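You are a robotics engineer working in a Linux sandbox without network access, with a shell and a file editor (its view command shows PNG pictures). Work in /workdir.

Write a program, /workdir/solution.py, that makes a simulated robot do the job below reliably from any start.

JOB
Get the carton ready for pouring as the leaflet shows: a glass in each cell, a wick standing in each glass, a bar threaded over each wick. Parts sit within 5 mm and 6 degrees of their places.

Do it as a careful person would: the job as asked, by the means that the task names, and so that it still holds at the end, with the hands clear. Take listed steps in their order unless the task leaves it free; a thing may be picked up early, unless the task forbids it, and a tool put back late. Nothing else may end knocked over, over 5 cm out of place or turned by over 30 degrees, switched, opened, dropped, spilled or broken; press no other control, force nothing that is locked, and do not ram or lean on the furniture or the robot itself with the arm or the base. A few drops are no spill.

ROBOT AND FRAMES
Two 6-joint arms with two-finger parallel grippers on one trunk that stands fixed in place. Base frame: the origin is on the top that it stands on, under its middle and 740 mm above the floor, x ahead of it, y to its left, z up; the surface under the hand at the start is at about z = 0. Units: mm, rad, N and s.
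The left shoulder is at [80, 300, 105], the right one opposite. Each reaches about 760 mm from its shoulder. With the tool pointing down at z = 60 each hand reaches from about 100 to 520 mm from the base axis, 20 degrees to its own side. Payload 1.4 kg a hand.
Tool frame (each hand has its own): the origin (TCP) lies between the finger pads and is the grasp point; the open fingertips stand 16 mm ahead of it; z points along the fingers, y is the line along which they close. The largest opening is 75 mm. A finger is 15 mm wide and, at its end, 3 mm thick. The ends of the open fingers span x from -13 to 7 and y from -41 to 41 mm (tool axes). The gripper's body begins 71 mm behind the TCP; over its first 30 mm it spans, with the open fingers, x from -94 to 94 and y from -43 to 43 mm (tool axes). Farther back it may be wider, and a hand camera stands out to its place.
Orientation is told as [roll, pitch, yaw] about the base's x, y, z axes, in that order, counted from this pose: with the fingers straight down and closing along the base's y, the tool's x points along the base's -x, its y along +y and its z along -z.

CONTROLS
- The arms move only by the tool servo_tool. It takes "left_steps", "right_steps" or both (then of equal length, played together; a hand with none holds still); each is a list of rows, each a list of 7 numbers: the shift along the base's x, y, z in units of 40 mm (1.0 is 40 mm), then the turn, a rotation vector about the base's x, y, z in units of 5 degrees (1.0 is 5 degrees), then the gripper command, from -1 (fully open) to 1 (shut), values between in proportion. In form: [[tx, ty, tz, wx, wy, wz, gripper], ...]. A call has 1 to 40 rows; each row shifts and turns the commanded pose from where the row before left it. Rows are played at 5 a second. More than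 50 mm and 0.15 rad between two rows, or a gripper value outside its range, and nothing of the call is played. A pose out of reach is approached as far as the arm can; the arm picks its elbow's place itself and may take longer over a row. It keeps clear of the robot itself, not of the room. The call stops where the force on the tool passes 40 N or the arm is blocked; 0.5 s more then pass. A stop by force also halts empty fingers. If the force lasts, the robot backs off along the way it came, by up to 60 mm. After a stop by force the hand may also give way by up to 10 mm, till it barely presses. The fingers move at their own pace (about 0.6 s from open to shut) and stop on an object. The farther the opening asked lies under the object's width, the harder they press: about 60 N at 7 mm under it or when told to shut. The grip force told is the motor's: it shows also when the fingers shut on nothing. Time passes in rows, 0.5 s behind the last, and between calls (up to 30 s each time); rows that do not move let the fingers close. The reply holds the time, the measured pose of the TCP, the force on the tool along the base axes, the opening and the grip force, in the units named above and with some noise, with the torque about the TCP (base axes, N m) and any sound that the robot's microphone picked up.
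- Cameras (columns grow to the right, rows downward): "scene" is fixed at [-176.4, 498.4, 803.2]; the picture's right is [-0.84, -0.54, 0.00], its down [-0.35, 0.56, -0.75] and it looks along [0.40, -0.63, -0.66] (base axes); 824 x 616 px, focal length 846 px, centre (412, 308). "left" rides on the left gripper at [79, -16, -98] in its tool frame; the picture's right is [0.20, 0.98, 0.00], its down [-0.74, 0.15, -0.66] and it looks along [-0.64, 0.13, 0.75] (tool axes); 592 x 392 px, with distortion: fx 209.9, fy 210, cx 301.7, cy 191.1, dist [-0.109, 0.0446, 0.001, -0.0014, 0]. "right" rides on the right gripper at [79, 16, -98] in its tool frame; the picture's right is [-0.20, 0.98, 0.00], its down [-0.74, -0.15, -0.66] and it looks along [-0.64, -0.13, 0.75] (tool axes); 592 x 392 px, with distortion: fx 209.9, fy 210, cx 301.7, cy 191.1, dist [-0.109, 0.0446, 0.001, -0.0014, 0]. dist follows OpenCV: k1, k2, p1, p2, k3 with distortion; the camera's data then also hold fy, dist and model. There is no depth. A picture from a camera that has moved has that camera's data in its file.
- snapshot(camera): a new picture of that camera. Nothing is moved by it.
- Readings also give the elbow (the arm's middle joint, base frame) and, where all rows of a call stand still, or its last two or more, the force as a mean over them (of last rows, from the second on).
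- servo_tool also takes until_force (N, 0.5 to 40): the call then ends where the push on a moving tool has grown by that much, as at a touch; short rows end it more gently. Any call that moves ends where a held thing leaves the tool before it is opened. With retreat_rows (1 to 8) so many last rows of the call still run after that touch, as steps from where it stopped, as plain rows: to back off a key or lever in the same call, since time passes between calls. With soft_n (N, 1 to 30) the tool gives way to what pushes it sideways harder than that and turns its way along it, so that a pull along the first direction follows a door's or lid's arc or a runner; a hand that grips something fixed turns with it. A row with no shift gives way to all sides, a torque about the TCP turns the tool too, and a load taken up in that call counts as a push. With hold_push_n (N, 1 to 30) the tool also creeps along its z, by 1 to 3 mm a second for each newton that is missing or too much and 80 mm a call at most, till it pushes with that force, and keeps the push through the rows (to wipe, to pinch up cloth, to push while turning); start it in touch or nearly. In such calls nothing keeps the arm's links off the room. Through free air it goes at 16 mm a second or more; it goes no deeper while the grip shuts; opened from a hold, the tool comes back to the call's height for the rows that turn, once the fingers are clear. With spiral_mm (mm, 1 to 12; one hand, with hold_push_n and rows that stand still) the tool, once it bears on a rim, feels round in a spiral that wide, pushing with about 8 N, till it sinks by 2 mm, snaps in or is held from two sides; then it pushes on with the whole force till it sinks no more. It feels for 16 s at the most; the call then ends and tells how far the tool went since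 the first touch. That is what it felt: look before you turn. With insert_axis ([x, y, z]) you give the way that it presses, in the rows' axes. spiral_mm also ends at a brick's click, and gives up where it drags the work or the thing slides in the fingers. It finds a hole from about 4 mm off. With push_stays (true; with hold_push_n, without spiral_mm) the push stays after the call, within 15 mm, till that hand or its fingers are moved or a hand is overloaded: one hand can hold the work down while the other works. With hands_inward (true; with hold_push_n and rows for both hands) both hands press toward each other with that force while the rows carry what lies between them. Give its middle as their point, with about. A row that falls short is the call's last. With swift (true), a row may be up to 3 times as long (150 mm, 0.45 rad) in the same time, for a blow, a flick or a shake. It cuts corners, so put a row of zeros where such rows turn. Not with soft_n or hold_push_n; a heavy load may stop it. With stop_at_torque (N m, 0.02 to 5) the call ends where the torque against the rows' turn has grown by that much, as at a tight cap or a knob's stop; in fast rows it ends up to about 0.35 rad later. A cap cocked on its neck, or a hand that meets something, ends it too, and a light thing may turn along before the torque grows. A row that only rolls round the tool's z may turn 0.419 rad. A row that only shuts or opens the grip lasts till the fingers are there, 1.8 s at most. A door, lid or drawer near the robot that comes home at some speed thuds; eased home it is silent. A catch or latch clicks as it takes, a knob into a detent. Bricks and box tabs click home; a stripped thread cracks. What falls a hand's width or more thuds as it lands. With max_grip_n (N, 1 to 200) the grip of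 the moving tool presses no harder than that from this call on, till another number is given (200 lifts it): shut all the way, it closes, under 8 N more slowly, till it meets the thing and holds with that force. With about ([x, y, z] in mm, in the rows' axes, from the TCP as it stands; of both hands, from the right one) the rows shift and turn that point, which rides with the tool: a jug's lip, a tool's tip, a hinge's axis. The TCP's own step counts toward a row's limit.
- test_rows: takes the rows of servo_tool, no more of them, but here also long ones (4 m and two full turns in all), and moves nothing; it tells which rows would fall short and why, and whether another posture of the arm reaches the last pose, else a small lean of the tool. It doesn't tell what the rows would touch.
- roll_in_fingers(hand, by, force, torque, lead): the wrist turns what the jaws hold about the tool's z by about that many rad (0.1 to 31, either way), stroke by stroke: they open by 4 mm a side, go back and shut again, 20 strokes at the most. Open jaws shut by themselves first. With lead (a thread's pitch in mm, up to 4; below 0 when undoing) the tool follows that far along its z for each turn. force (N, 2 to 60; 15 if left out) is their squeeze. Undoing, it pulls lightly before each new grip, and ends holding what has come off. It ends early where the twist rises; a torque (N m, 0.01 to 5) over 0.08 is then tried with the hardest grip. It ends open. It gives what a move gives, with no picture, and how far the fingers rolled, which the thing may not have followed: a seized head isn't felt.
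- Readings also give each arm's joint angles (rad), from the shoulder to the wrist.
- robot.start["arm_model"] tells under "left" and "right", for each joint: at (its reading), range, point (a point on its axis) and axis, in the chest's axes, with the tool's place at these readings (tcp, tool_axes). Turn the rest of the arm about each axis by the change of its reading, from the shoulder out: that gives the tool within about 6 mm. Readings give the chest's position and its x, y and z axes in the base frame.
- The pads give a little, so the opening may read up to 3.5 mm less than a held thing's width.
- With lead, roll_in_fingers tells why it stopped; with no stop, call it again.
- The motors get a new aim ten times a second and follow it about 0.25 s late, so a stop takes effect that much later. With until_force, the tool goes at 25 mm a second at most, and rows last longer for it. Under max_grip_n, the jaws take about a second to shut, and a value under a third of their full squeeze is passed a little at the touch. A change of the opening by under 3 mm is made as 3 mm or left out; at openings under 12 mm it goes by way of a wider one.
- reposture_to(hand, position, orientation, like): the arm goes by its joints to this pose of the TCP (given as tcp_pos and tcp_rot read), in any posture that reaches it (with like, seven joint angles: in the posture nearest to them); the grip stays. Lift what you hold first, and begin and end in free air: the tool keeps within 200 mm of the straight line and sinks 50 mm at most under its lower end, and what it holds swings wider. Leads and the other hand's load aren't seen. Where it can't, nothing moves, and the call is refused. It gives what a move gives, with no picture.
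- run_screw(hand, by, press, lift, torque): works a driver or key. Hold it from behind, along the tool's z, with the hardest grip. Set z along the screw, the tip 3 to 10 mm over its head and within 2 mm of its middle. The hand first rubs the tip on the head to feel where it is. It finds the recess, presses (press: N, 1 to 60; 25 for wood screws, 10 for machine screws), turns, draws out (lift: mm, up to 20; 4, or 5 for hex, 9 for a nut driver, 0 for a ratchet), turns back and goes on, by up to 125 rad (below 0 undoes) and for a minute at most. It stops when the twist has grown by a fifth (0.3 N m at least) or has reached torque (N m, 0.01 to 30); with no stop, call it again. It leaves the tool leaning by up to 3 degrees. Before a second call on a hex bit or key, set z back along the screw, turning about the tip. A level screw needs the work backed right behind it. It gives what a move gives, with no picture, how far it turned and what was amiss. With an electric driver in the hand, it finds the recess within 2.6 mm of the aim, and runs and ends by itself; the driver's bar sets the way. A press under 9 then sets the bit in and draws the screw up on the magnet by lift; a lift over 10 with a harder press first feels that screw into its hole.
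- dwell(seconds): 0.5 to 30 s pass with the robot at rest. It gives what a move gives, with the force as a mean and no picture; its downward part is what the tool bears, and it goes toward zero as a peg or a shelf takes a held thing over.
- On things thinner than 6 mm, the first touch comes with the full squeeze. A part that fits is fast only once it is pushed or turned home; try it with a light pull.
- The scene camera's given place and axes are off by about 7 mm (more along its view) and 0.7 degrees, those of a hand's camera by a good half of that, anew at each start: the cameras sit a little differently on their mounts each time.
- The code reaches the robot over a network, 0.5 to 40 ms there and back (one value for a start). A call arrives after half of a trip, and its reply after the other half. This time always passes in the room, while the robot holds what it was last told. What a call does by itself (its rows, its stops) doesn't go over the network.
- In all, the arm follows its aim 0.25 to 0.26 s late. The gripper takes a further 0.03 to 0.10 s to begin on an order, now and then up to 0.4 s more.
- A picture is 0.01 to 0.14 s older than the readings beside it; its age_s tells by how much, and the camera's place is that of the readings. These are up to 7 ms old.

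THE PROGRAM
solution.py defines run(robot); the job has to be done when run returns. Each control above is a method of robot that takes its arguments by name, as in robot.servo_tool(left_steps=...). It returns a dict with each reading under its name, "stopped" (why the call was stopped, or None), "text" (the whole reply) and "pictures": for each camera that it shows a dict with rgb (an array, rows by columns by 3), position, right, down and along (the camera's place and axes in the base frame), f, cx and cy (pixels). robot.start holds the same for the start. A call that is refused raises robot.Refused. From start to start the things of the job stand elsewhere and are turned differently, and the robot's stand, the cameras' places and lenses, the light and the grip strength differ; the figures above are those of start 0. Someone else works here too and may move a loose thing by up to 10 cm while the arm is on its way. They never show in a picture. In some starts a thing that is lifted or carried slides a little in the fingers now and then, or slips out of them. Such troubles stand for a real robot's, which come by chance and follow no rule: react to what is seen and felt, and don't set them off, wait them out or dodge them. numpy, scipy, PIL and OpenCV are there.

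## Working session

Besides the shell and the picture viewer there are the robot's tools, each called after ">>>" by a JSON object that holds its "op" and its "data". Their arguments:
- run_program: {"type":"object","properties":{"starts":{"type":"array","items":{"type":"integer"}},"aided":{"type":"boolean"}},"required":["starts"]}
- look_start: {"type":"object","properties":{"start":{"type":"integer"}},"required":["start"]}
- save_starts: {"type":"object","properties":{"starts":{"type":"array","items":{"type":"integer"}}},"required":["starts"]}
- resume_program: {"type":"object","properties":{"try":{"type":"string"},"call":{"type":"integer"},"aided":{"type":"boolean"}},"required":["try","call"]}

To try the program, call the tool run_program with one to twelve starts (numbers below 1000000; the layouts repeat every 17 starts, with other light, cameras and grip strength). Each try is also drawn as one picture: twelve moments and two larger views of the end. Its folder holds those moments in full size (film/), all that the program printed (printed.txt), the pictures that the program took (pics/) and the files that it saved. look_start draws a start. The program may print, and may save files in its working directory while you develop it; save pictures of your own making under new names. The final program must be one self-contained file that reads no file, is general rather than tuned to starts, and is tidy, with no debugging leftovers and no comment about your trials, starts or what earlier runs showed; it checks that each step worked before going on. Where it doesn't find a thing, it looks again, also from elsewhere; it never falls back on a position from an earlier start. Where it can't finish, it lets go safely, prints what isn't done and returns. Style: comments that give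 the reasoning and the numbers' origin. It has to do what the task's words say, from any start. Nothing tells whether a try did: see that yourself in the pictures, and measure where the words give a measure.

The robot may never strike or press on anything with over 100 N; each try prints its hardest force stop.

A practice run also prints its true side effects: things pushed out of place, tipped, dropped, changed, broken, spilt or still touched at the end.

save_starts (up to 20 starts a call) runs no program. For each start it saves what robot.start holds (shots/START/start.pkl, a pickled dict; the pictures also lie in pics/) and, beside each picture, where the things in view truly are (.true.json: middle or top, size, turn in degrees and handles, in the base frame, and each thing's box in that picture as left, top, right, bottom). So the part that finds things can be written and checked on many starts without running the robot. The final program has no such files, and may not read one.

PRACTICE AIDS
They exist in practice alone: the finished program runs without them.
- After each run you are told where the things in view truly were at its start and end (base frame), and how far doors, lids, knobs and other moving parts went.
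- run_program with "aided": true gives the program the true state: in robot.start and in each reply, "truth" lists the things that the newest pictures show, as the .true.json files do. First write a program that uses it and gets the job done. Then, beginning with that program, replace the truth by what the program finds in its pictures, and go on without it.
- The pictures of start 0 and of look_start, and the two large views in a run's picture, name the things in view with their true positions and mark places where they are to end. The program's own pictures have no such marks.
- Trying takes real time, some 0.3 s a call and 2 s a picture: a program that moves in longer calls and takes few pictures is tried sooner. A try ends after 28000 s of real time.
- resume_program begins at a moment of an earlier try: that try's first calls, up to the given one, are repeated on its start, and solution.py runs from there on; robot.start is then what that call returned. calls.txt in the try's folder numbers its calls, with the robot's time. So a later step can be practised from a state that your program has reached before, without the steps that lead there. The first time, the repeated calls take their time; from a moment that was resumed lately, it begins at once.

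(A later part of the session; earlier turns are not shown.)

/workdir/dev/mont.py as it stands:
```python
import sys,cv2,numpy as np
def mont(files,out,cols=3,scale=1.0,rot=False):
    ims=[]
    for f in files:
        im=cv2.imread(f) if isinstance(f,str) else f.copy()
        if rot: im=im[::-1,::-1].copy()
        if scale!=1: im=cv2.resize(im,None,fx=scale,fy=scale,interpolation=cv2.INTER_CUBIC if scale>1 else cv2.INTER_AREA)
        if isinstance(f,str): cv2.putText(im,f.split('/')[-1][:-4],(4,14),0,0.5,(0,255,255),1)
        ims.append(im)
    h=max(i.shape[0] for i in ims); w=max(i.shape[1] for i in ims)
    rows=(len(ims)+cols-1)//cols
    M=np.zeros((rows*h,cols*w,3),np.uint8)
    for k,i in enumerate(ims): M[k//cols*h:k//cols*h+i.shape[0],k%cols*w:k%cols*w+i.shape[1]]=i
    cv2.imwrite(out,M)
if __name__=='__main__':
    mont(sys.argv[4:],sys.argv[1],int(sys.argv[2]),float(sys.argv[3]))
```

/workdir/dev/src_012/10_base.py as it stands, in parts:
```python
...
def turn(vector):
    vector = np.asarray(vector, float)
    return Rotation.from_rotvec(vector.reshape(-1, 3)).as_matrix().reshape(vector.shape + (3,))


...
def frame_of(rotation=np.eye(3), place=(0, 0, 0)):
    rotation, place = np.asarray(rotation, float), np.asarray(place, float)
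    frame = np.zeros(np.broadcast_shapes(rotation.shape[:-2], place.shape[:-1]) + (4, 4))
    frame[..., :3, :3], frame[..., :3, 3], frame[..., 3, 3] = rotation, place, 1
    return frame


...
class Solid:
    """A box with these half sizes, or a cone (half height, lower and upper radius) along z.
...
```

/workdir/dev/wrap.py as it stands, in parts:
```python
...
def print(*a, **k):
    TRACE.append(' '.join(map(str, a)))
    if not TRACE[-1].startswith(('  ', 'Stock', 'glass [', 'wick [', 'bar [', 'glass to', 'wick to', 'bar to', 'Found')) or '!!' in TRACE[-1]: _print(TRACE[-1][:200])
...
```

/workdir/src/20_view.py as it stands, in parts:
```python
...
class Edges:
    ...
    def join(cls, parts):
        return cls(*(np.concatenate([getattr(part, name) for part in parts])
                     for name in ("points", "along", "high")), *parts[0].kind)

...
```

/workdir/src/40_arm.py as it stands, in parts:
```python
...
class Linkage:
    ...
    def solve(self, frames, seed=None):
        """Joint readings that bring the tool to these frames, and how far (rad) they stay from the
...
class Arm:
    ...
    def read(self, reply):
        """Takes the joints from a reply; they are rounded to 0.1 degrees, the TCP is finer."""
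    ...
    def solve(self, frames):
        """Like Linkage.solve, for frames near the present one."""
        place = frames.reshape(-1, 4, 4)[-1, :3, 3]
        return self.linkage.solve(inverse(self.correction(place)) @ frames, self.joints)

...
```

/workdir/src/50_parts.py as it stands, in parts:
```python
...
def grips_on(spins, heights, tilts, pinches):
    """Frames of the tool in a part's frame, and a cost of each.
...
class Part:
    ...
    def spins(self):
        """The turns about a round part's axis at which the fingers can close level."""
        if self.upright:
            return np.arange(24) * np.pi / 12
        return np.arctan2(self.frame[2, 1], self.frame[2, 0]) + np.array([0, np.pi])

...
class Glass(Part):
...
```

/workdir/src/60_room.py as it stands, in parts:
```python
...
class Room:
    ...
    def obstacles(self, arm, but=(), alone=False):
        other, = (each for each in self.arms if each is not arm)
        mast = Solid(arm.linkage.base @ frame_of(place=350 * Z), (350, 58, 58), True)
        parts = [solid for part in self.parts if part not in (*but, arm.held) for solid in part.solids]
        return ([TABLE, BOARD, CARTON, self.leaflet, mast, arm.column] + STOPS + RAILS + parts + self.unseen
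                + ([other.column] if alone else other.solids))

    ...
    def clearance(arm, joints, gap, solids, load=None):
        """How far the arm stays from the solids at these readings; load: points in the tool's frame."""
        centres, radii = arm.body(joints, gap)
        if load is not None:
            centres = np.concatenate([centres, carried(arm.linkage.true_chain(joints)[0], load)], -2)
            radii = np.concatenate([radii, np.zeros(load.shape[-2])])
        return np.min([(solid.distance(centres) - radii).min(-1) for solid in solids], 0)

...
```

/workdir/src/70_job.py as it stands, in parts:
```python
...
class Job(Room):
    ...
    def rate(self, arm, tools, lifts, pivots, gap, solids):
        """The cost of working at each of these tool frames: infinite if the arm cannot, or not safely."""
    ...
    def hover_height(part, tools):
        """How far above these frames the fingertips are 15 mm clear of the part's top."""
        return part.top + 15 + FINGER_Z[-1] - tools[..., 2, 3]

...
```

>>> {"op": "run_program", "data": {"starts": [2,3,5,6,9,10,11,12,13,14,15,16], "aided": true}}

```text
start 2: the simulator could not run this start; take another

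start 3: the simulator could not run this start; take another

start 5: the program ran to its end; ended at 849 s after 485 calls; force stops 0; side effects: none; picture: runs/013_start5/film.png
truly, at the start (base frame, mm): petal glass middle [279.0, -1.0, 43.0], turned -43.0 degrees; long wick middle [275.0, -365.0, 59.0], turned -90.0 degrees; centring bar middle [275.0, -465.0, 28.0], turned -90.0 degrees; petal glass middle [285.0, -127.0, 43.0], turned 138.0 degrees; long wick middle [335.0, -365.0, 59.0], turned -90.0 degrees; centring bar middle [335.0, -465.0, 28.0], turned -90.0 degrees; petal glass middle [407.0, 89.0, 43.0], turned -145.0 degrees; long wick middle [395.0, -365.0, 59.0], turned -90.0 degrees; centring bar middle [395.0, -465.0, 28.0], turned -90.0 degrees; petal glass middle [499.0, -13.0, 43.0], turned -91.0 degrees; long wick middle [455.0, -365.0, 59.0], turned -90.0 degrees; centring bar middle [455.0, -465.0, 28.0], turned -90.0 degrees; pouring carton middle [365.0, -170.0, 30.0], turned -90.0 degrees; dark grey work board middle [365.0, -170.0, 14.0], turned -90.0 degrees
truly, at the end (base frame, mm): petal glass middle [363.0, -200.0, 46.0], turned 0.0 degrees; long wick middle [364.0, -263.0, 69.0], turned -63.0 degrees; centring bar middle [365.0, -200.0, 79.0], turned 1.0 degrees; petal glass middle [364.0, -262.0, 46.0], turned 47.0 degrees; long wick middle [364.0, -201.0, 69.0], turned -51.0 degrees; centring bar middle [365.0, -263.0, 79.0], turned 3.0 degrees; petal glass middle [364.0, -77.0, 46.0], turned 45.0 degrees; long wick middle [364.0, -137.0, 69.0], turned -57.0 degrees; centring bar middle [365.0, -138.0, 79.0], turned 0.0 degrees; petal glass middle [364.0, -137.0, 46.0], turned -135.0 degrees;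 pouring carton middle [364.0, -170.0, 30.0], turned -90.0 degrees; dark grey work board middle [365.0, -170.0, 14.0], turned -90.0 degrees; wicking leaflet middle [635.0, -170.0, 133.0], turned -90.0 degrees
Trouble: the glass is not where it should be
calls 486 pictures 177 clock 849.2 cpu 115

start 6: the simulator could not run this start; take another

start 9: the program ran to its end; ended at 1004 s after 619 calls; force stops 0; side effects: none; picture: runs/013_start9/film.png
truly, at the start (base frame, mm): petal glass middle [331.0, 175.0, 43.0], turned -126.0 degrees; long wick middle [275.0, -265.0, 59.0], turned -90.0 degrees; centring bar middle [275.0, -365.0, 28.0], turned -90.0 degrees; petal glass middle [235.0, -149.0, 43.0], turned -85.0 degrees; long wick middle [335.0, -265.0, 59.0], turned -90.0 degrees; centring bar middle [335.0, -365.0, 28.0], turned -90.0 degrees; petal glass middle [403.0, 277.0, 43.0], turned -98.0 degrees; long wick middle [395.0, -265.0, 59.0], turned -90.0 degrees; centring bar middle [395.0, -365.0, 28.0], turned -90.0 degrees; petal glass middle [447.0, 125.0, 43.0], turned 172.0 degrees; long wick middle [455.0, -265.0, 59.0], turned -90.0 degrees; centring bar middle [455.0, -365.0, 28.0], turned -90.0 degrees; pouring carton middle [365.0, -70.0, 30.0], turned -90.0 degrees; dark grey work board middle [365.0, -70.0, 14.0], turned -90.0 degrees; wicking leaflet middle [635.0, -70.0, 133.0], turned -90.0 degrees
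truly, at the end (base frame, mm): petal glass middle [365.0, 24.0, 46.0], turned 180.0 degrees; long wick middle [366.0, -163.0, 69.0], turned -69.0 degrees; centring bar middle [367.0, -163.0, 79.0], turned 2.0 degrees; petal glass middle [365.0, -162.0, 46.0], turned -132.0 degrees; long wick middle [364.0, -101.0, 69.0], turned -78.0 degrees; centring bar middle [365.0, -101.0, 79.0], turned 0.0 degrees; petal glass middle [364.0, -100.0, 46.0], turned 179.0 degrees; long wick middle [364.0, -38.0, 69.0], turned -61.0 degrees; centring bar middle [365.0, -39.0, 79.0], turned -2.0 degrees; petal glass middle [365.0, -39.0, 46.0], turned 88.0 degrees; long wick middle [364.0, 23.0, 69.0], turned -45.0 degrees; centring bar middle [365.0, 23.0, 79.0], turned 1.0 degrees; pouring carton middle [364.0, -70.0, 30.0], turned -90.0 degrees; dark grey work board middle [365.0, -70.0, 14.0], turned -90.0 degrees
calls 620 pictures 218 clock 1004.4 cpu 110

start 10: the program ran to its end; ended at 1046 s after 628 calls; force stops 0; side effects: none; picture: runs/013_start10/film.png
truly, at the start (base frame, mm): petal glass middle [264.0, -38.0, 43.0], turned 47.0 degrees; long wick middle [275.0, -415.0, 59.0], turned -90.0 degrees; centring bar middle [275.0, -515.0, 28.0], turned -90.0 degrees; petal glass middle [220.0, 51.0, 43.0], turned 109.0 degrees; long wick middle [335.0, -415.0, 59.0], turned -90.0 degrees; centring bar middle [335.0, -515.0, 28.0], turned -90.0 degrees; petal glass middle [500.0, 121.0, 43.0], turned 125.0 degrees; long wick middle [395.0, -415.0, 59.0], turned -90.0 degrees; centring bar middle [395.0, -515.0, 28.0], turned -90.0 degrees; petal glass middle [491.0, -43.0, 43.0], turned -74.0 degrees; long wick middle [455.0,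 -415.0, 59.0], turned -90.0 degrees; centring bar middle [455.0, -515.0, 28.0], turned -90.0 degrees; pouring carton middle [365.0, -220.0, 30.0], turned -90.0 degrees; dark grey work board middle [365.0, -220.0, 14.0], turned -90.0 degrees
truly, at the end (base frame, mm): petal glass middle [363.0, -312.0, 46.0], turned -44.0 degrees; long wick middle [364.0, -251.0, 69.0], turned -52.0 degrees; centring bar middle [367.0, -312.0, 79.0], turned 0.0 degrees; petal glass middle [364.0, -251.0, 46.0], turned 7.0 degrees; long wick middle [365.0, -312.0, 69.0], turned -79.0 degrees; centring bar middle [365.0, -251.0, 79.0], turned -1.0 degrees; petal glass middle [364.0, -125.0, 46.0], turned 49.0 degrees; long wick middle [365.0, -189.0, 69.0], turned -51.0 degrees; centring bar middle [365.0, -189.0, 79.0], turned 0.0 degrees; petal glass middle [364.0, -189.0, 46.0], turned 46.0 degrees; long wick middle [366.0, -127.0, 69.0], turned -53.0 degrees; centring bar middle [366.0, -127.0, 79.0], turned 0.0 degrees; pouring carton middle [364.0, -219.0, 29.0], turned -90.0 degrees; dark grey work board middle [365.0, -220.0, 14.0], turned -90.0 degrees; wicking leaflet middle [635.0, -220.0, 133.0], turned -90.0 degrees
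calls 629 pictures 228 clock 1045.8 cpu 143

start 11: the program ran to its end; ended at 210 s after 118 calls; force stops 0; side effects: none; picture: runs/013_start11/film.png
truly, at the start (base frame, mm): petal glass middle [160.0, 45.0, 43.0], turned -34.0 degrees; long wick middle [225.0, -415.0, 59.0], turned -90.0 degrees; centring bar middle [225.0, -515.0, 28.0], turned -90.0 degrees; petal glass middle [189.0, -94.0, 43.0], turned 32.0 degrees; long wick middle [285.0, -415.0, 59.0], turned -90.0 degrees; centring bar middle [285.0, -515.0, 28.0], turned -90.0 degrees; petal glass middle [535.0, 40.0, 21.0], turned -93.0 degrees; long wick middle [345.0, -415.0, 59.0], turned -90.0 degrees; centring bar middle [345.0, -515.0, 28.0], turned -90.0 degrees; petal glass middle [395.0, -328.0, 43.0], turned -142.0 degrees; long wick middle [405.0, -415.0, 59.0], turned -90.0 degrees; centring bar middle [405.0, -515.0, 28.0], turned -90.0 degrees; pouring carton middle [315.0, -220.0, 30.0], turned -90.0 degrees; dark grey work board middle [315.0, -220.0, 14.0], turned -90.0 degrees
truly, at the end (base frame, mm): petal glass middle [316.0, -189.0, 46.0], turned -45.0 degrees; long wick middle [225.0, -415.0, 59.0], turned -90.0 degrees; centring bar middle [225.0, -515.0, 28.0], turned -90.0 degrees; petal glass middle [316.0, -127.0, 46.0], turned -45.0 degrees; long wick middle [285.0, -415.0, 59.0], turned -90.0 degrees; centring bar middle [285.0, -515.0, 28.0], turned -90.0 degrees; petal glass middle [535.0, 40.0, 21.0], turned -93.0 degrees; long wick middle [345.0, -415.0, 59.0], turned -90.0 degrees; centring bar middle [345.0, -515.0, 28.0], turned -90.0 degrees; petal glass middle [315.0, -313.0, 46.0], turned -135.0 degrees; long wick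 middle [405.0, -415.0, 59.0], turned -90.0 degrees; centring bar middle [405.0, -515.0, 28.0], turned -90.0 degrees; pouring carton middle [315.0, -220.0, 30.0], turned -90.0 degrees; dark grey work board middle [315.0, -220.0, 14.0], turned -90.0 degrees; wicking leaflet middle [593.0, -238.0, 133.0], turned -90.0 degrees
Trouble: no arm can take the glass
Trouble: no arm can take the glass
Trouble: no arm can take the glass
Trouble: no arm can take the glass
Trouble: no arm can take the glass
Trouble: no arm can take the glass
Trouble: no arm can take the glass
Trouble: no arm can take the glass
calls 119 pictures 49 clock 209.9 cpu 70

start 12: the simulator could not run this start; take another

start 13: the simulator could not run this start; take another

start 14: the program did not end by itself; ended at 69 s after 34 calls; force stops 0; side effects: none; picture: runs/013_start14/film.png
truly, at the start (base frame, mm): petal glass middle [201.0, 35.0, 43.0], turned 103.0 degrees; long wick middle [225.0, -415.0, 59.0], turned -90.0 degrees; centring bar middle [225.0, -515.0, 28.0], turned -90.0 degrees; petal glass middle [198.0, -114.0, 43.0], turned -67.0 degrees; long wick middle [285.0, -415.0, 59.0], turned -90.0 degrees; centring bar middle [285.0, -515.0, 28.0], turned -90.0 degrees; petal glass middle [339.0, 228.0, 21.0], turned -6.0 degrees; long wick middle [345.0, -415.0, 59.0], turned -90.0 degrees; centring bar middle [345.0, -515.0, 28.0], turned -90.0 degrees; petal glass middle [399.0, -27.0, 43.0], turned 101.0 degrees; long wick middle [405.0, -415.0, 59.0], turned -90.0 degrees; centring bar middle [405.0, -515.0, 28.0], turned -90.0 degrees; pouring carton middle [315.0, -220.0, 30.0], turned -90.0 degrees; dark grey work board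 middle [315.0, -220.0, 14.0], turned -90.0 degrees; wicking leaflet middle [585.0, -220.0, 133.0], turned -90.0 degrees
truly, at the end (base frame, mm): petal glass middle [201.0, 35.0, 43.0], turned 103.0 degrees; centring bar middle [225.0, -515.0, 28.0], turned -90.0 degrees; petal glass middle [198.0, -114.0, 43.0], turned -67.0 degrees; petal glass middle [339.0, 228.0, 21.0], turned -6.0 degrees; long wick middle [345.0, -415.0, 59.0], turned -90.0 degrees; petal glass middle [399.0, -27.0, 43.0], turned 101.0 degrees; long wick middle [405.0, -415.0, 59.0], turned -90.0 degrees; centring bar middle [405.0, -515.0, 28.0], turned -90.0 degrees; pouring carton middle [315.0, -220.0, 30.0], turned -90.0 degrees; dark grey work board middle [315.0, -220.0, 14.0], turned -90.0 degrees

start 15: the simulator could not run this start; take another

start 16: the program ran to its end; ended at 213 s after 120 calls; force stops 0; side effects: none; picture: runs/013_start16/film.png
truly, at the start (base frame, mm): petal glass middle [133.0, 18.0, 21.0], turned -90.0 degrees; long wick middle [275.0, -315.0, 59.0], turned -90.0 degrees; centring bar middle [275.0, -415.0, 28.0], turned -90.0 degrees; petal glass middle [284.0, 40.0, 43.0], turned -130.0 degrees; long wick middle [335.0, -315.0, 59.0], turned -90.0 degrees; centring bar middle [335.0, -415.0, 28.0], turned -90.0 degrees; petal glass middle [373.0, 229.0, 43.0], turned 62.0 degrees; long wick middle [395.0, -315.0, 59.0], turned -90.0 degrees; centring bar middle [395.0, -415.0, 28.0], turned -90.0 degrees; petal glass middle [471.0, -168.0, 43.0], turned -106.0 degrees; long wick middle [455.0, -315.0, 59.0], turned -90.0 degrees; centring bar middle [455.0, -415.0, 28.0], turned -90.0 degrees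; pouring carton middle [365.0, -120.0, 30.0], turned -90.0 degrees; dark grey work board middle [365.0, -120.0, 14.0], turned -90.0 degrees; wicking leaflet middle [635.0, -120.0, 133.0], turned -90.0 degrees
truly, at the end (base frame, mm): petal glass middle [133.0, 18.0, 21.0], turned -90.0 degrees; long wick middle [275.0, -315.0, 59.0], turned -90.0 degrees; centring bar middle [275.0, -415.0, 28.0], turned -90.0 degrees; petal glass middle [362.0, -214.0, 46.0], turned 180.0 degrees; long wick middle [335.0, -315.0, 59.0], turned -90.0 degrees; centring bar middle [335.0, -415.0, 28.0], turned -90.0 degrees; petal glass middle [366.0, -26.0, 46.0], turned -135.0 degrees; long wick middle [395.0, -315.0, 59.0], turned -90.0 degrees; centring bar middle [395.0, -415.0, 28.0], turned -90.0 degrees; petal glass middle [366.0, -151.0, 46.0], turned -135.0 degrees; long wick middle [455.0, -315.0, 59.0], turned -90.0 degrees; centring bar middle [455.0, -415.0, 28.0], turned -90.0 degrees; pouring carton middle [365.0, -120.0, 30.0], turned -90.0 degrees; dark grey work board middle [365.0, -120.0, 14.0], turned -90.0 degrees; wicking leaflet middle [635.0, -120.0, 133.0], turned -90.0 degrees
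Trouble: no arm can take the glass
Trouble: no arm can take the glass
Trouble: no arm can take the glass
Trouble: no arm can take the glass
Trouble: no arm can take the glass
Trouble: no arm can take the glass
Trouble: no arm can take the glass
Trouble: no arm can take the glass
calls 121 pictures 48 clock 212.8 cpu 71
```

```bash
cd /workdir; ls runs | tail -15; ls runs/013_start14 runs/013_start14/pics | head -40; cat runs/013_start14/printed.txt; tail -5 runs/013_start14/calls.txt; free -m; df -h /workdir; du -sh runs
```

```text
012_start7
012_start8
012_start9
013_start10
013_start11
013_start12
013_start13
013_start14
013_start15
013_start16
013_start2
013_start3
013_start5
013_start6
013_start9
runs/013_start14:
calls.txt
film
film.png
pics
printed.txt
solution.py

runs/013_start14/pics:
000_left.json
000_left.png
000_right.json
000_right.png
000_scene.json
000_scene.png
004_left.json
004_left.png
006_left.json
006_left.png
009_left.json
009_left.png
011_left.json
011_left.png
014_left.json
014_left.png
016_left.json
016_left.png
019_left.json
019_left.png
022_left.json
022_left.png
026_right.json
026_right.png
029_right.json
029_right.png
032_right.json
032_right.png
035_right.json
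035_right.png
037_right.json
30 62.5 s snapshot
31 65.1 s servo_tool
32 65.2 s snapshot
33 69.2 s servo_tool
34 69.3 s snapshot
               total        used        free      shared  buff/cache   available
Mem:            3984         358        3486          13         362        3625
Swap:              0           0           0
Filesystem      Size  Used Avail Use% Mounted on
/dev/vda        252G  4.1G   78G   6% /
2.7G	runs
```

```bash
cd /workdir; dmesg 2>/dev/null | tail -20; ls -la runs/013_start2 runs/013_start13; cat runs/013_start2/printed.txt | tail -5
```

```text
runs/013_start13:
total 112
drwxr-xr-x  4 agent agent  4096 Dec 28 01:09 .
drwxr-xr-x 39 agent agent  4096 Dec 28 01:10 ..
drwxr-xr-x  2 agent agent  4096 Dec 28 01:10 .link
drwxr-xr-x  2 agent agent  4096 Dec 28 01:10 pics
-rw-r--r--  1 agent agent     0 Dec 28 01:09 printed.txt
-rw-r--r--  1 agent agent 94475 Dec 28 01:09 solution.py

runs/013_start2:
total 112
drwxr-xr-x  4 agent agent  4096 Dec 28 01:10 .
drwxr-xr-x 39 agent agent  4096 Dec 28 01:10 ..
drwxr-xr-x  2 agent agent  4096 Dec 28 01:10 .link
drwxr-xr-x  2 agent agent  4096 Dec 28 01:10 pics
-rw-r--r--  1 agent agent     0 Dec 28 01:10 printed.txt
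-rw-r--r--  1 agent agent 94475 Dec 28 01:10 solution.py
```

```bash
cd /workdir; grep -v "^    #\|settle" runs/013_start9/trace.txt | cut -c1-220; echo; grep -v "^    #\|settle" runs/013_start10/trace.txt | cut -c1-220
```

```text
Found [('glass', [-33.9, 244.9, 42.9], 0.0, 0.91), ('glass', [-129.8, -78.7, 43.0], 0.0, 0.9), ('glass', [38.1, 347.0, 43.1], 0.0, 0.8), ('glass', [82.1, 194.9, 43.0], 0.0, 0.67)]
Found [('wick', [-30.1, -195.0, 59.0], 0.0, 0.68), ('wick', [29.9, -195.2, 59.0], 0.0, 0.65), ('wick', [-90.0, -194.9, 59.0], 0.0, 0.6), ('wick', [89.9, -195.3, 59.0], 0.0, 0.48)]
Found [('bar', [-89.8, -295.1, 27.8], 0.0, 0.94), ('bar', [29.9, -295.0, 28.0], 0.0, 0.87), ('bar', [-30.0, -294.9, 28.0], 0.0, 0.86), ('bar', [90.0, -295.1, 28.0], 0.0, 0.82)]
glass [-129.8  -78.7   43. ] right 3.2 fault inf
glass to [  0. -93.  46.] cost 4.1
glass [-33.9 244.9  42.9] left 3.9 fault inf
glass to [ 0. 93. 46.] cost 3.7
glass [ 82.1 194.9  43. ] left 4.9 fault inf
glass to [ 0. 31. 46.] cost 3.8
glass [ 38.1 347.   43.1] left 5.6 fault inf
glass to [  0. -31.  46.] cost 6.5
Stock: [('glass', [0.3, 93.4, 45.9]), ('glass', [1.0, -92.9, 45.9]), ('glass', [-0.3, -35.0, 46.0]), ('glass', [-0.3, 31.1, 45.9])]
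glass [ -0.3 -35.   46. ] right 6.5 fault 0.81
glass to [  0. -31.  46.] cost 2.7
wick [ -90.  -194.9   59. ] right 0.6 fault inf
wick to [  0.5 -93.   69. ] cost 0.2
wick [ -30.1 -195.    59. ] right 0.6 fault inf
wick to [  0.2 -30.9  69. ] cost 0.2
wick [  29.9 -195.2   59. ] right 0.7 fault inf
wick to [-0.1 31.  69. ] cost 0.3
wick [  89.9 -195.3   59. ] right 0.9 fault inf
wick to [ 0.2 93.2 69. ] cost 0.2
Stock: [('glass', [0.2, 93.4, 46.3]), ('glass', [1.0, -93.0, 46.0]), ('glass', [0.5, -30.4, 46.1]), ('glass', [-0.1, 31.0, 46.1]), ('wick', [0.1, -31.2, 69.2]), ('wick', [-1.0, 31.4, 69.2]), ('wick', [0.5, -93.3, 69.2]),
bar [ -89.8 -295.1   27.8] right 1.1 fault inf
bar to [  0.5 -93.1  79. ] cost 0.7
bar [  2.9 -92.6  79. ] right 1.5 fault 0.59
bar to [  0.5 -93.1  79. ] cost 0.7
bar [ -30.  -294.9   28. ] right 1.2 fault inf
bar to [  0.2 -30.8  79. ] cost 0.8
bar [  29.9 -295.    28. ] right 1.5 fault inf
bar to [-0.4 31.2 79. ] cost 0.7
bar [  90.  -295.1   28. ] right 2.0 fault inf
bar to [-0.3 93.  79. ] cost 1.0
Stock: [('glass', [0.0, 93.7, 46.2]), ('glass', [-0.1, -92.5, 46.0]), ('glass', [0.5, -30.4, 46.1]), ('glass', [-0.0, 31.0, 45.7]), ('wick', [-1.5, -31.1, 69.1]), ('wick', [-1.0, 31.2, 69.0]), ('wick', [1.0, -94.0, 69.5]
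calls 620 pictures 218 clock 1004.4 cpu 110

Found [('glass', [-101.0, 182.0, 43.1], 0.0, 0.84), ('glass', [-144.8, 271.2, 43.1], 0.0, 0.72), ('glass', [135.3, 341.3, 43.1], 0.0, 0.59), ('glass', [126.8, 175.9, 43.0], 0.0, 0.39)]
Found [('wick', [89.5, -195.2, 59.2], 0.0, 0.77), ('wick', [29.8, -195.2, 59.1], 0.0, 0.73), ('wick', [-90.1, -194.8, 59.0], 0.0, 0.65), ('wick', [-30.2, -195.0, 59.0], 0.0, 0.63)]
Found [('bar', [-90.0, -294.8, 28.0], 0.0, 0.93), ('bar', [-29.9, -294.7, 28.1], 0.0, 0.9), ('bar', [29.9, -295.0, 27.9], 0.0, 0.9), ('bar', [89.7, -295.0, 28.1], 0.0, 0.87)]
glass [-101.   182.    43.1] right 3.2 fault inf
glass to [  0. -93.  46.] cost 3.2
glass [-144.8  271.2   43.1] right 3.3 fault inf
glass to [  0. -31.  46.] cost 3.3
glass [126.8 175.9  43. ] right 4.7 fault inf
glass to [ 0. 31. 46.] cost 2.0
glass [135.3 341.3  43.1] left 6.2 fault inf
glass to [ 0. 93. 46.] cost 5.1
Stock: [('glass', [0.1, -93.4, 46.0]), ('glass', [-0.3, -31.3, 46.0]), ('glass', [-0.8, 93.7, 46.3]), ('glass', [0.2, 29.8, 46.1])]
wick [ -90.1 -194.8   59. ] right 0.6 fault inf
wick to [ -0.1 -31.1  69. ] cost 0.2
wick [ -30.  -195.4   58.8] right 0.6 fault inf
wick to [  0.  -93.2  69. ] cost 0.2
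wick [  29.5 -194.9   59.3] right 0.6 fault inf
wick to [ 0.1 30.4 69. ] cost 0.2
wick [  89.5 -195.2   59.1] right 0.7 fault inf
wick to [-0.4 93.3 69. ] cost 0.2
Stock: [('glass', [0.1, -93.5, 45.9]), ('glass', [-0.4, -31.4, 45.9]), ('glass', [-1.0, 93.7, 46.3]), ('glass', [0.1, 29.9, 46.0]), ('wick', [-0.2, 91.3, 69.3]), ('wick', [0.6, 29.4, 69.3]), ('wick', [-0.3, -31.6, 69.5])
bar [ -90.  -294.8   28. ] right 0.8 fault inf
bar to [ -0.1 -93.3  79. ] cost 0.6
bar [ -29.9 -294.7   28.1] right 0.9 fault inf
bar to [ -0.2 -31.3  79. ] cost 0.6
bar [  2.5 -32.1  79. ] right 1.2 fault 0.62
bar to [ -0.2 -31.3  79. ] cost 0.8
bar [  29.9 -295.    27.9] right 1.0 fault inf
bar to [ 0.3 30.1 79. ] cost 0.7
bar [  89.7 -295.    28.1] right 1.5 fault inf
bar to [-0.4 92.7 79. ] cost 0.7
Stock: [('glass', [0.1, -93.5, 45.9]), ('glass', [-0.4, -31.4, 45.9]), ('glass', [-1.0, 93.7, 46.3]), ('glass', [0.1, 29.9, 46.0]), ('wick', [1.1, 90.9, 69.5]), ('wick', [-0.2, 29.9, 69.5]), ('wick', [-0.4, -31.5, 69.4])
bar [ 2.2 91.7 79. ] right 1.5 fault 0.69
bar to [ 0.4 92.  79. ] cost 0.8
bar [ 1.3 92.5 78.6] right 1.6 fault 0.56
bar to [ 0.4 92.  79. ] cost 0.7
calls 629 pictures 228 clock 1045.8 cpu 143
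```

View /workdir/runs/013_start16/film.png

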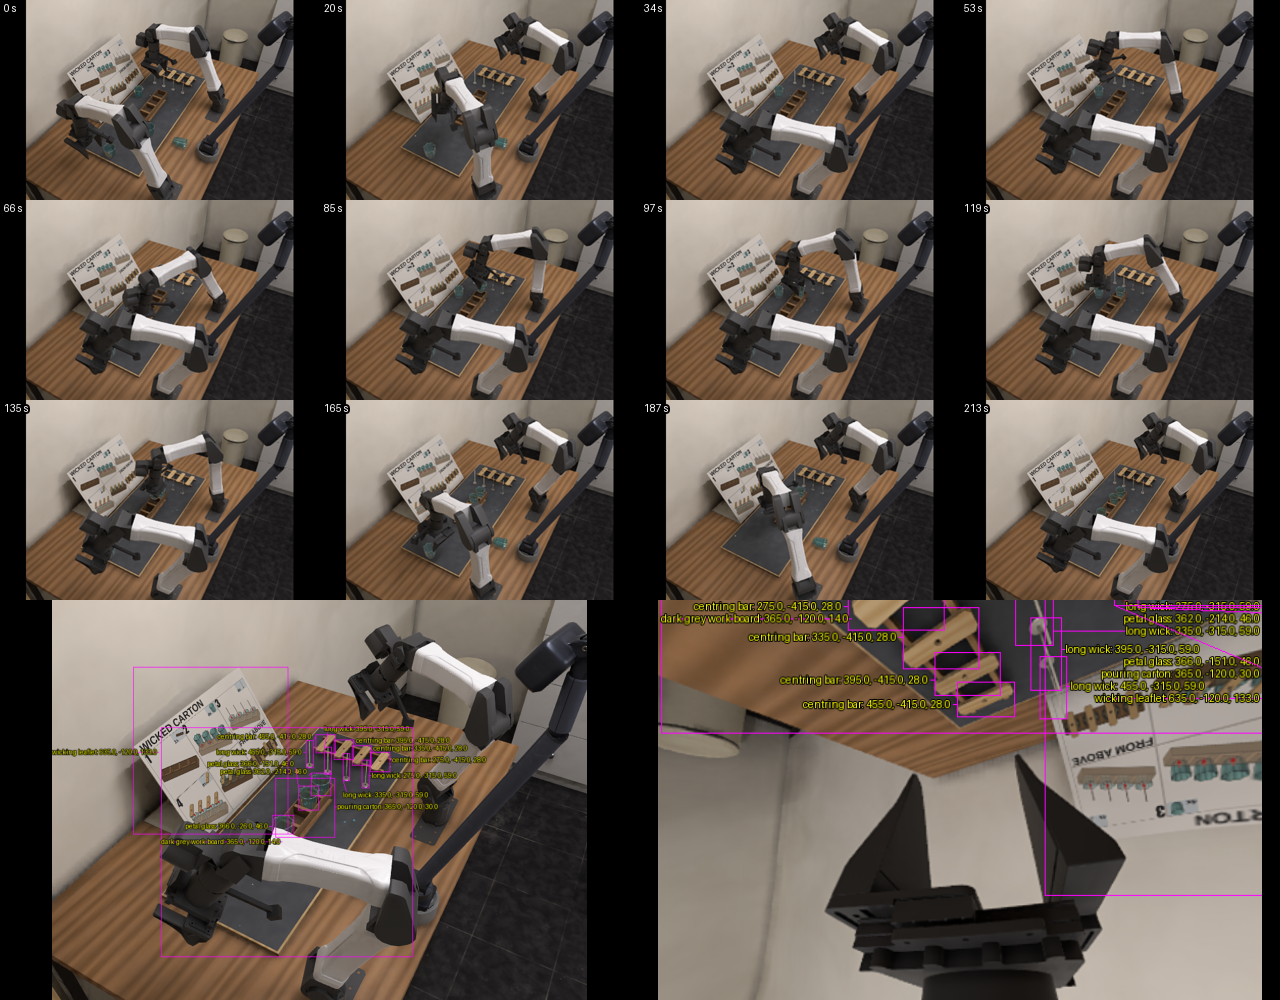

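View /workdir/runs/013_start11/film.png

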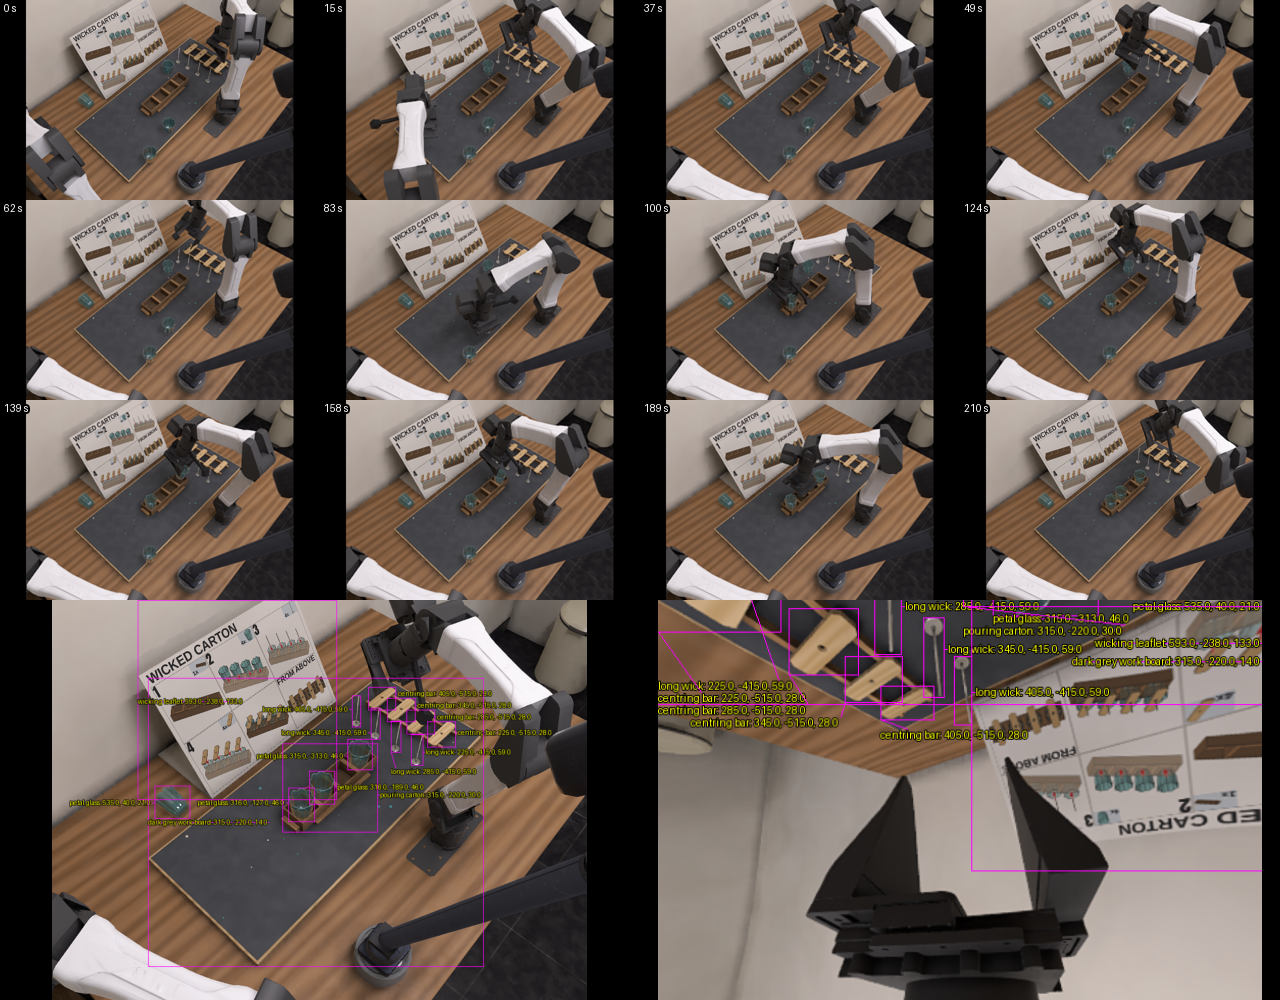

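```bash
cd /workdir; cat dev/dry.py; cat dev/relog.py; cat dev/load.py; ls shots
```

```text
# kinematic dry run: no pictures, perception replaced by truth; tests the planners on all layouts
exec(open('/workdir/dev/load.py').read())
class Dry:
    def __init__(s,st): s.start=st
def dry(k,verbose=False):
    st=pickle.load(open(f'/workdir/shots/{k}/start.pkl','rb'))
    job=Job(Dry(st)); T={}
    for f in glob.glob(f'/workdir/shots/{k}/pics/*.true.json'):
        for t in json.load(open(f))['things']: T[t['name'],tuple(t['centre'])]=t
    o=np.array([t['centre'] for t in T.values() if t['name']=='pouring carton'][0])*[1,1,0]
    for a in job.arms:
        a.linkage.given_base=frame_of(place=-o)
        def follow(path,pace,a=a):
            path=np.array(path); P=a.linkage.true_chain(np.vstack([a.joints,path]))[0][:,:3,3]
            if pace>10 and verbose: print('   travel',a.side,P.round(0).tolist())
            a.joints=path[-1]
            if a.held: a.held.frame=a.tool@a.hold
        a.follow=follow; a.open_to=lambda g,a=a,**k: setattr(a,'gap',g or np.mean(job.busy[1].GAPS))
        a.find_fingers=lambda v:True; a.locate=lambda v,s:True
    class V: pass
    def look(arm):
        v=V(); v.tool=arm.tool; v.located=True
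        if arm.held: arm.held.frame=arm.tool@arm.hold
        return v
    job.look=look; Part.fit=Part.track=lambda *a,**k:True; Part.moved=False
    t0=time.time(); job.survey(); job.unseen=[]
    lf=[t for t in T.values() if 'leaflet' in t['name']]; c=np.array(lf[0]['centre'])-o if lf else np.array([272,0,0])
    job.leaflet=Solid(frame_of(turn(np.radians(27)*Y),(c[0]-95,c[1],0))@frame_of(place=(60,0,110)),(63,212,190))
    for t in T.values():
        if t['name']=='petal glass':
            R=turn(np.radians(t['yaw'])*Z)@turn(np.radians(t['tilt'])*Y)
            job.parts.append(Glass(frame_of(R,np.array(t['centre'])-o)))
    for x in (-90,-30,30,90): job.parts+=[Wick(frame_of(place=(x,-195,59))),Bar(spun(np.pi/2,(x,-295,28)))]
    print('== start',k,o,sum(isinstance(p,Glass) for p in job.parts),'glasses')
    try:
        for c in CELLS[sum(isinstance(p,Glass) for p in job.parts):]: job.parts.append(Glass(frame_of(place=(0,c,46))))
        for _ in range(20):
            parts=job.next_parts()
            if not parts: break
            job.take_next(parts); job.put(job.busy[0])
        for a in job.arms: job.park(a)
    except Trouble as e: print('TROUBLE',e)
    print('%.0fs'%(time.time()-t0))
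if __name__=='__main__':
    for k in sys.argv[2:]: dry(int(k),sys.argv[1]=='v')
exec(open('/workdir/dev/load.py').read())
NAMED={'petal glass':Glass,'long wick':Wick,'centring bar':Bar}
def readlog(run):
    L=pickle.load(open('/workdir/runs/'+run+'/log.pkl','rb'))
    for n,k,r in L[1:]:
        for p in (r.get('pictures') or {}).values():
            if p.get('rgb') is None: p['rgb']=cv2.imdecode(p.pop('png'),1)
    return L
def truth_parts(truth,o):
    return [NAMED[t['name']](spun(np.radians(t['yaw']),np.array(t['centre'])-o)) for t in truth or [] if t['name'] in NAMED]
def relog(run):
    """views by call number, located"""
    f='/workdir/runs/'+run+'/relog.pkl'
    if os.path.exists(f): D,o=pickle.load(open(f,'rb'))
    else:
        L=readlog(run); st=L[0][2]; sv,base=find_board(st['pictures']['scene'])
        C=[t['centre'] for n,k,r in L for t in r.get('truth') or [] if t['name']=='pouring carton']
        o=np.array(C[0])*[1,1,0] if C else inverse(base)[:3,3]*[1,1,0]
        R=Fake(st); arms={s:Arm(R,s,base) for s in ('left','right')}; own={'left':[],'right':[]}; D={}
        for i,(n,k,r) in enumerate(L):
            if i and 'left_tcp_pos' in r:
                for a in arms.values(): a.read(r)
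            if n=='snapshot' and k['camera']!='scene':
                a=arms[k['camera']]; R.next=r; v=a.snapshot(); e=v.frame
                ok=a.locate(v,[s for p in truth_parts(r.get('truth'),o) for s in p.solids]); own[a.side].append(v)
                if len(own[a.side])==8:
                    a.find_fingers(own[a.side])
                    for w in own[a.side]*2: a.locate(w,[])
                own[a.side]=own[a.side][:9]
                D[i]=dict(pic=r['pictures'][a.side],frame=v.frame,covered=v.covered,side=a.side,tool=v.tool,grey=a.grey,truth=r.get('truth'),located=ok,gap=v.gap,expected=e,count=v.fit.count,share=v.fit.share,spread=v.fit.spread,joints=v.joints)
        pickle.dump((D,o),open(f,'wb'))
    class Lazy(dict):
        def __missing__(s,i):
            d=D[i]; v=View(d['pic'],d['frame']); v.__dict__.update({k:x for k,x in d.items() if k!='pic'}); v.balance(v.grey); v.n=i; v.parts=truth_parts(v.truth,o); return v
    V=Lazy(); V.ids=sorted(D); V.D=D
    return V,o
def crop(v,at,size=150,scale=3,parts=(),chan=None):
    px=v.project(np.asarray(at,float)); px=np.round(px)
    src=v.rgb[...,::-1].copy() if chan is None else cv2.cvtColor(np.clip(chan*255,0,255).astype(np.uint8),cv2.COLOR_GRAY2BGR)
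    im=cv2.resize(cv2.getRectSubPix(src,(size+1,size+1),tuple(map(float,px))),None,fx=scale,fy=scale,interpolation=cv2.INTER_CUBIC)
    for p in parts:
        for e in p.edges(carried(inverse(p.frame),v.eye[None])[0]):
            for q in v.project(carried(p.frame,e.points)):
                q=(q-px+size/2+.5)*scale-.5; cv2.circle(im,(int(round(q[0])),int(round(q[1]))),1,(0,0,255),-1)
    im=im[::-1,::-1].copy(); cv2.putText(im,str(getattr(v,'n','')),(4,16),0,.55,(0,255,255),1); return im
import sys,pickle,time,json,glob,os
sys.path.insert(0,'/workdir/dev')
for f in sorted(glob.glob('/workdir/src/*.py')):
    exec(compile(open(f).read(),f,'exec'))
np.set_printoptions(precision=1,suppress=True,linewidth=200)
from mont import mont
class Fake:
    def __init__(s,start): s.start=start; s.next=None
    def snapshot(s,camera): return s.next
def cached(run):
    D,things,o=pickle.load(open('/workdir/runs/'+run+'/views.pkl','rb')); V=[]
    for d in D:
        if d['grey'] is None: continue
        v=View(d['pic'],d['frame']); v.covered=d['covered']; v.side=d['side']; v.tool=d['tool']; v.grey=d['grey']; v.balance(v.grey); V.append(v)
    return V,things,o
RUNS=('003_start0','003_start2','003_start9','003_start11')
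0
1
10
11
12
13
14
15
16
2
3
4
5
6
7
8
9
```

```bash
cd /workdir; export OMP_NUM_THREADS=1; cat > dev/l1.py <<'E'
exec(open('/workdir/dev/load.py').read())
class Dry:
    def __init__(s,st): s.start=st
def setup(k):
    st=pickle.load(open(f'/workdir/shots/{k}/start.pkl','rb'))
    job=Job(Dry(st)); T={}
    for f in glob.glob(f'/workdir/shots/{k}/pics/*.true.json'):
        for t in json.load(open(f))['things']: T[t['name'],tuple(t['centre'])]=t
    o=np.array([t['centre'] for t in T.values() if t['name']=='pouring carton'][0])*[1,1,0]
    for a in job.arms: a.linkage.given_base=frame_of(place=-o)
    job.unseen=[]
    lf=[t for t in T.values() if 'leaflet' in t['name']]; c=np.array(lf[0]['centre'])-o if lf else np.array([272,0,0])
    job.leaflet=Solid(frame_of(turn(np.radians(27)*Y),(c[0]-95,c[1],0))@frame_of(place=(60,0,110)),(63,212,190))
    G=[t for t in T.values() if t['name']=='petal glass']
    return job,o,G,c
if __name__=='__main__':
  for k in range(17):
    job,o,G,c=setup(k)
    print(k,o[:2],'leaf',c[:2],[(t['centre'],t['tilt'],t['yaw']) for t in G if t['tilt']>20],len(G))
  for k in (3,11,13,14,16):
    job,o,G,c=setup(k)
    for t in G:
        if t['tilt']<20: continue
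        p=Glass(frame_of(turn(np.radians(t['yaw'])*Z)@turn(np.radians(84)*Y),np.array(t['centre'])-o+[0,0,.5]))
        print('==',k,t['centre'],t['yaw'])
        tilts=np.arange(-130,131,10)
        print(' '*14,' '.join('%4d'%x for x in tilts))
        for arm in job.arms:
            for s in p.spins():
                grips,_=grips_on([s],[15],tilts,[(-3,0,0)]); tools=p.frame@grips
                sol=job.obstacles(arm,[p],True)
                j,room=arm.linkage.solve(tools)
                cl=np.array([job.clearance(arm,j,75,[x]) for x in sol])
                cost=job.rate(arm,tools,job.hover_height(p,tools),tools[:,:3,3],75,sol)
                print('%5s %5.1f   '%(arm.side,s),' '.join('   .' if r<0 else '%4.1f'%co if np.isfinite(co) else '  rm' if r<.04 else '%4s'%('TBCLMc'[min(np.argmin(c),5)]+'%d'%c.min()) for r,c,co in zip(room,cl.T,cost)))
E
python3 dev/l1.py
```

```text
0 [ 315. -170.] leaf [275. -28.] [] 4
1 [ 365. -120.] leaf [275.  -9.] [] 4
2 [ 365. -220.] leaf [272   0] [] 4
3 [ 365. -220.] leaf [272   0] [([258.0, 211.0, 21.0], 84, 172.0)] 4
4 [ 315. -170.] leaf [272   0] [] 4
5 [ 365. -170.] leaf [272   0] [] 4
6 [ 365. -170.] leaf [272   0] [] 4
7 [ 365. -120.] leaf [277.  19.] [] 4
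8 [ 315. -220.] leaf [272   0] [] 4
9 [365. -70.] leaf [270.   0.] [] 4
10 [ 365. -220.] leaf [272   0] [] 4
11 [ 315. -220.] leaf [272   0] [([535.0, 40.0, 21.0], 84, -93.0)] 4
12 [ 365. -120.] leaf [273.  -9.] [] 4
13 [ 365. -120.] leaf [275. -18.] [([152.0, 5.0, 21.0], 83, 150.0)] 4
14 [ 315. -220.] leaf [270.   0.] [([339.0, 228.0, 21.0], 84, -6.0)] 4
15 [ 365. -120.] leaf [270.   0.] [] 4
16 [ 365. -120.] leaf [270.   0.] [([133.0, 18.0, 21.0], 84, -90.0)] 4
== 3 [258.0, 211.0, 21.0] 172.0
               -130 -120 -110 -100  -90  -80  -70  -60  -50  -40  -30  -20  -10    0   10   20   30   40   50   60   70   80   90  100  110  120  130
 left   3.1      rm  1.4  0.5  0.2  0.1  0.0  0.1  0.3  0.6  1.3  T-7    .    .    .    .    .    .    .    .    .    .    .    .    .    .    .    .
 left   6.3       .    .    .    .    .    .    .    .    .    .    .    .    .    .    .    .    .    .    .    .    .    .    .    .    .    .    .
right   3.1       .    .    .    .    .    .    .    .    .    .    .    .    .    .    .    .    .    .    .    .    .    .    .    .    .    .    .
right   6.3       .    .    .    .    .    .    .    .    .    .    .    .    .    .    .    .    .    .    .    .    .    .    .    .    .    .    .
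== 11 [535.0, 40.0, 21.0] -93.0
               -130 -120 -110 -100  -90  -80  -70  -60  -50  -40  -30  -20  -10    0   10   20   30   40   50   60   70   80   90  100  110  120  130
 left   3.1     B-3  3.4  L-4    .    .    .    .    .    .    .    .    .    .    .    .    .    .    .    .    .    .    .    .    .    .    .    .
 left   6.3       .    .    .    .    .    .    .    .    .    .    .    .    .    .    .    .    .    .    .    .    .    .    .    .    .  L-9  2.4
right   3.1       .    .    .    .    .    .    .    .    . L-48 L-58 L-66 L-72 L-75 L-77    .    .    .    .    .    .    .    .    .    .    .    .
right   6.3       .    .    .    .    .    .    .    .    .    .    .    .    .    .    .    .    .    .    .    .    .    .    .    .    .    .    .
== 13 [152.0, 5.0, 21.0] 150.0
               -130 -120 -110 -100  -90  -80  -70  -60  -50  -40  -30  -20  -10    0   10   20   30   40   50   60   70   80   90  100  110  120  130
 left   3.1       .   rm  1.1  1.9  M-4 M-12 M-15 M-14 M-13 M-30 M-45 M-48 M-40 M-37    .    .    .    .    .    .    .    .    .    .    .    .    .
 left   6.3       .    .    .    .    .    .    .    .    .    .    .    .    .    .    . M-42 M-45 M-51   rm    .    .    .    .    .    .    .    .
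right   3.1    B-15  0.7  0.5  0.4  1.1  4.2  6.0  5.4    .    .    .    .    .    .    .    .    .    .    .    .    .    .    .    .    .    .    .
right   6.3       .    .    .    .    .    .    .    .    .    .    .    .    .    .    .    .   rm M-75 M-66 M-51 M-41 M-33 M-22  M-9  3.8  0.7  B-2
== 14 [339.0, 228.0, 21.0] -6.0
               -130 -120 -110 -100  -90  -80  -70  -60  -50  -40  -30  -20  -10    0   10   20   30   40   50   60   70   80   90  100  110  120  130
 left   3.1       .    .    .    .    .    .    .    .    .    .    .    .    .    .    .    .    .    .    .    .    .    .    .    .    .    .    .
 left   6.3       .    .    .    .    .    .    .    .    .    .    .    .    .    .    .    .    .    .    .  2.1  0.4  0.1  0.0  0.0  0.1  0.1  0.3
right   3.1       .    .    .    .    .    .    .    .    .    .    .    .    .    .    .    .    .    .    .    .    .    .    .    .    .    .    .
right   6.3       .    .    .    .    .    .    .    .    .    .    .    .    .    .    .    .    .    .    .    .    .    .    .    .    .    .    .
== 16 [133.0, 18.0, 21.0] -90.0
               -130 -120 -110 -100  -90  -80  -70  -60  -50  -40  -30  -20  -10    0   10   20   30   40   50   60   70   80   90  100  110  120  130
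 left   3.1       .    .    .    .    .    .    .    .    .    .    .    .    .    .    .    .    .    .    .    .    .    .    .    .    .    .    .
 left   6.3       .    .    .    .    .    .    .    .    .    .    .    .    .    .    .    .    .    .    .  4.3  3.8  3.4  3.3  3.5  4.2  4.2  2.6
right   3.1       .    .   rm  3.2  3.5  3.5  3.7  4.0  4.2  3.7  T-8 T-31   rm    .    .    .    .    .    .    .    .    .    .    .    .    .    .
right   6.3       .    .    .    .    .    .    .    .    .    .    .    .    .    .    .    .    .    .    .    .    .    .    .    .    .    .    .
```

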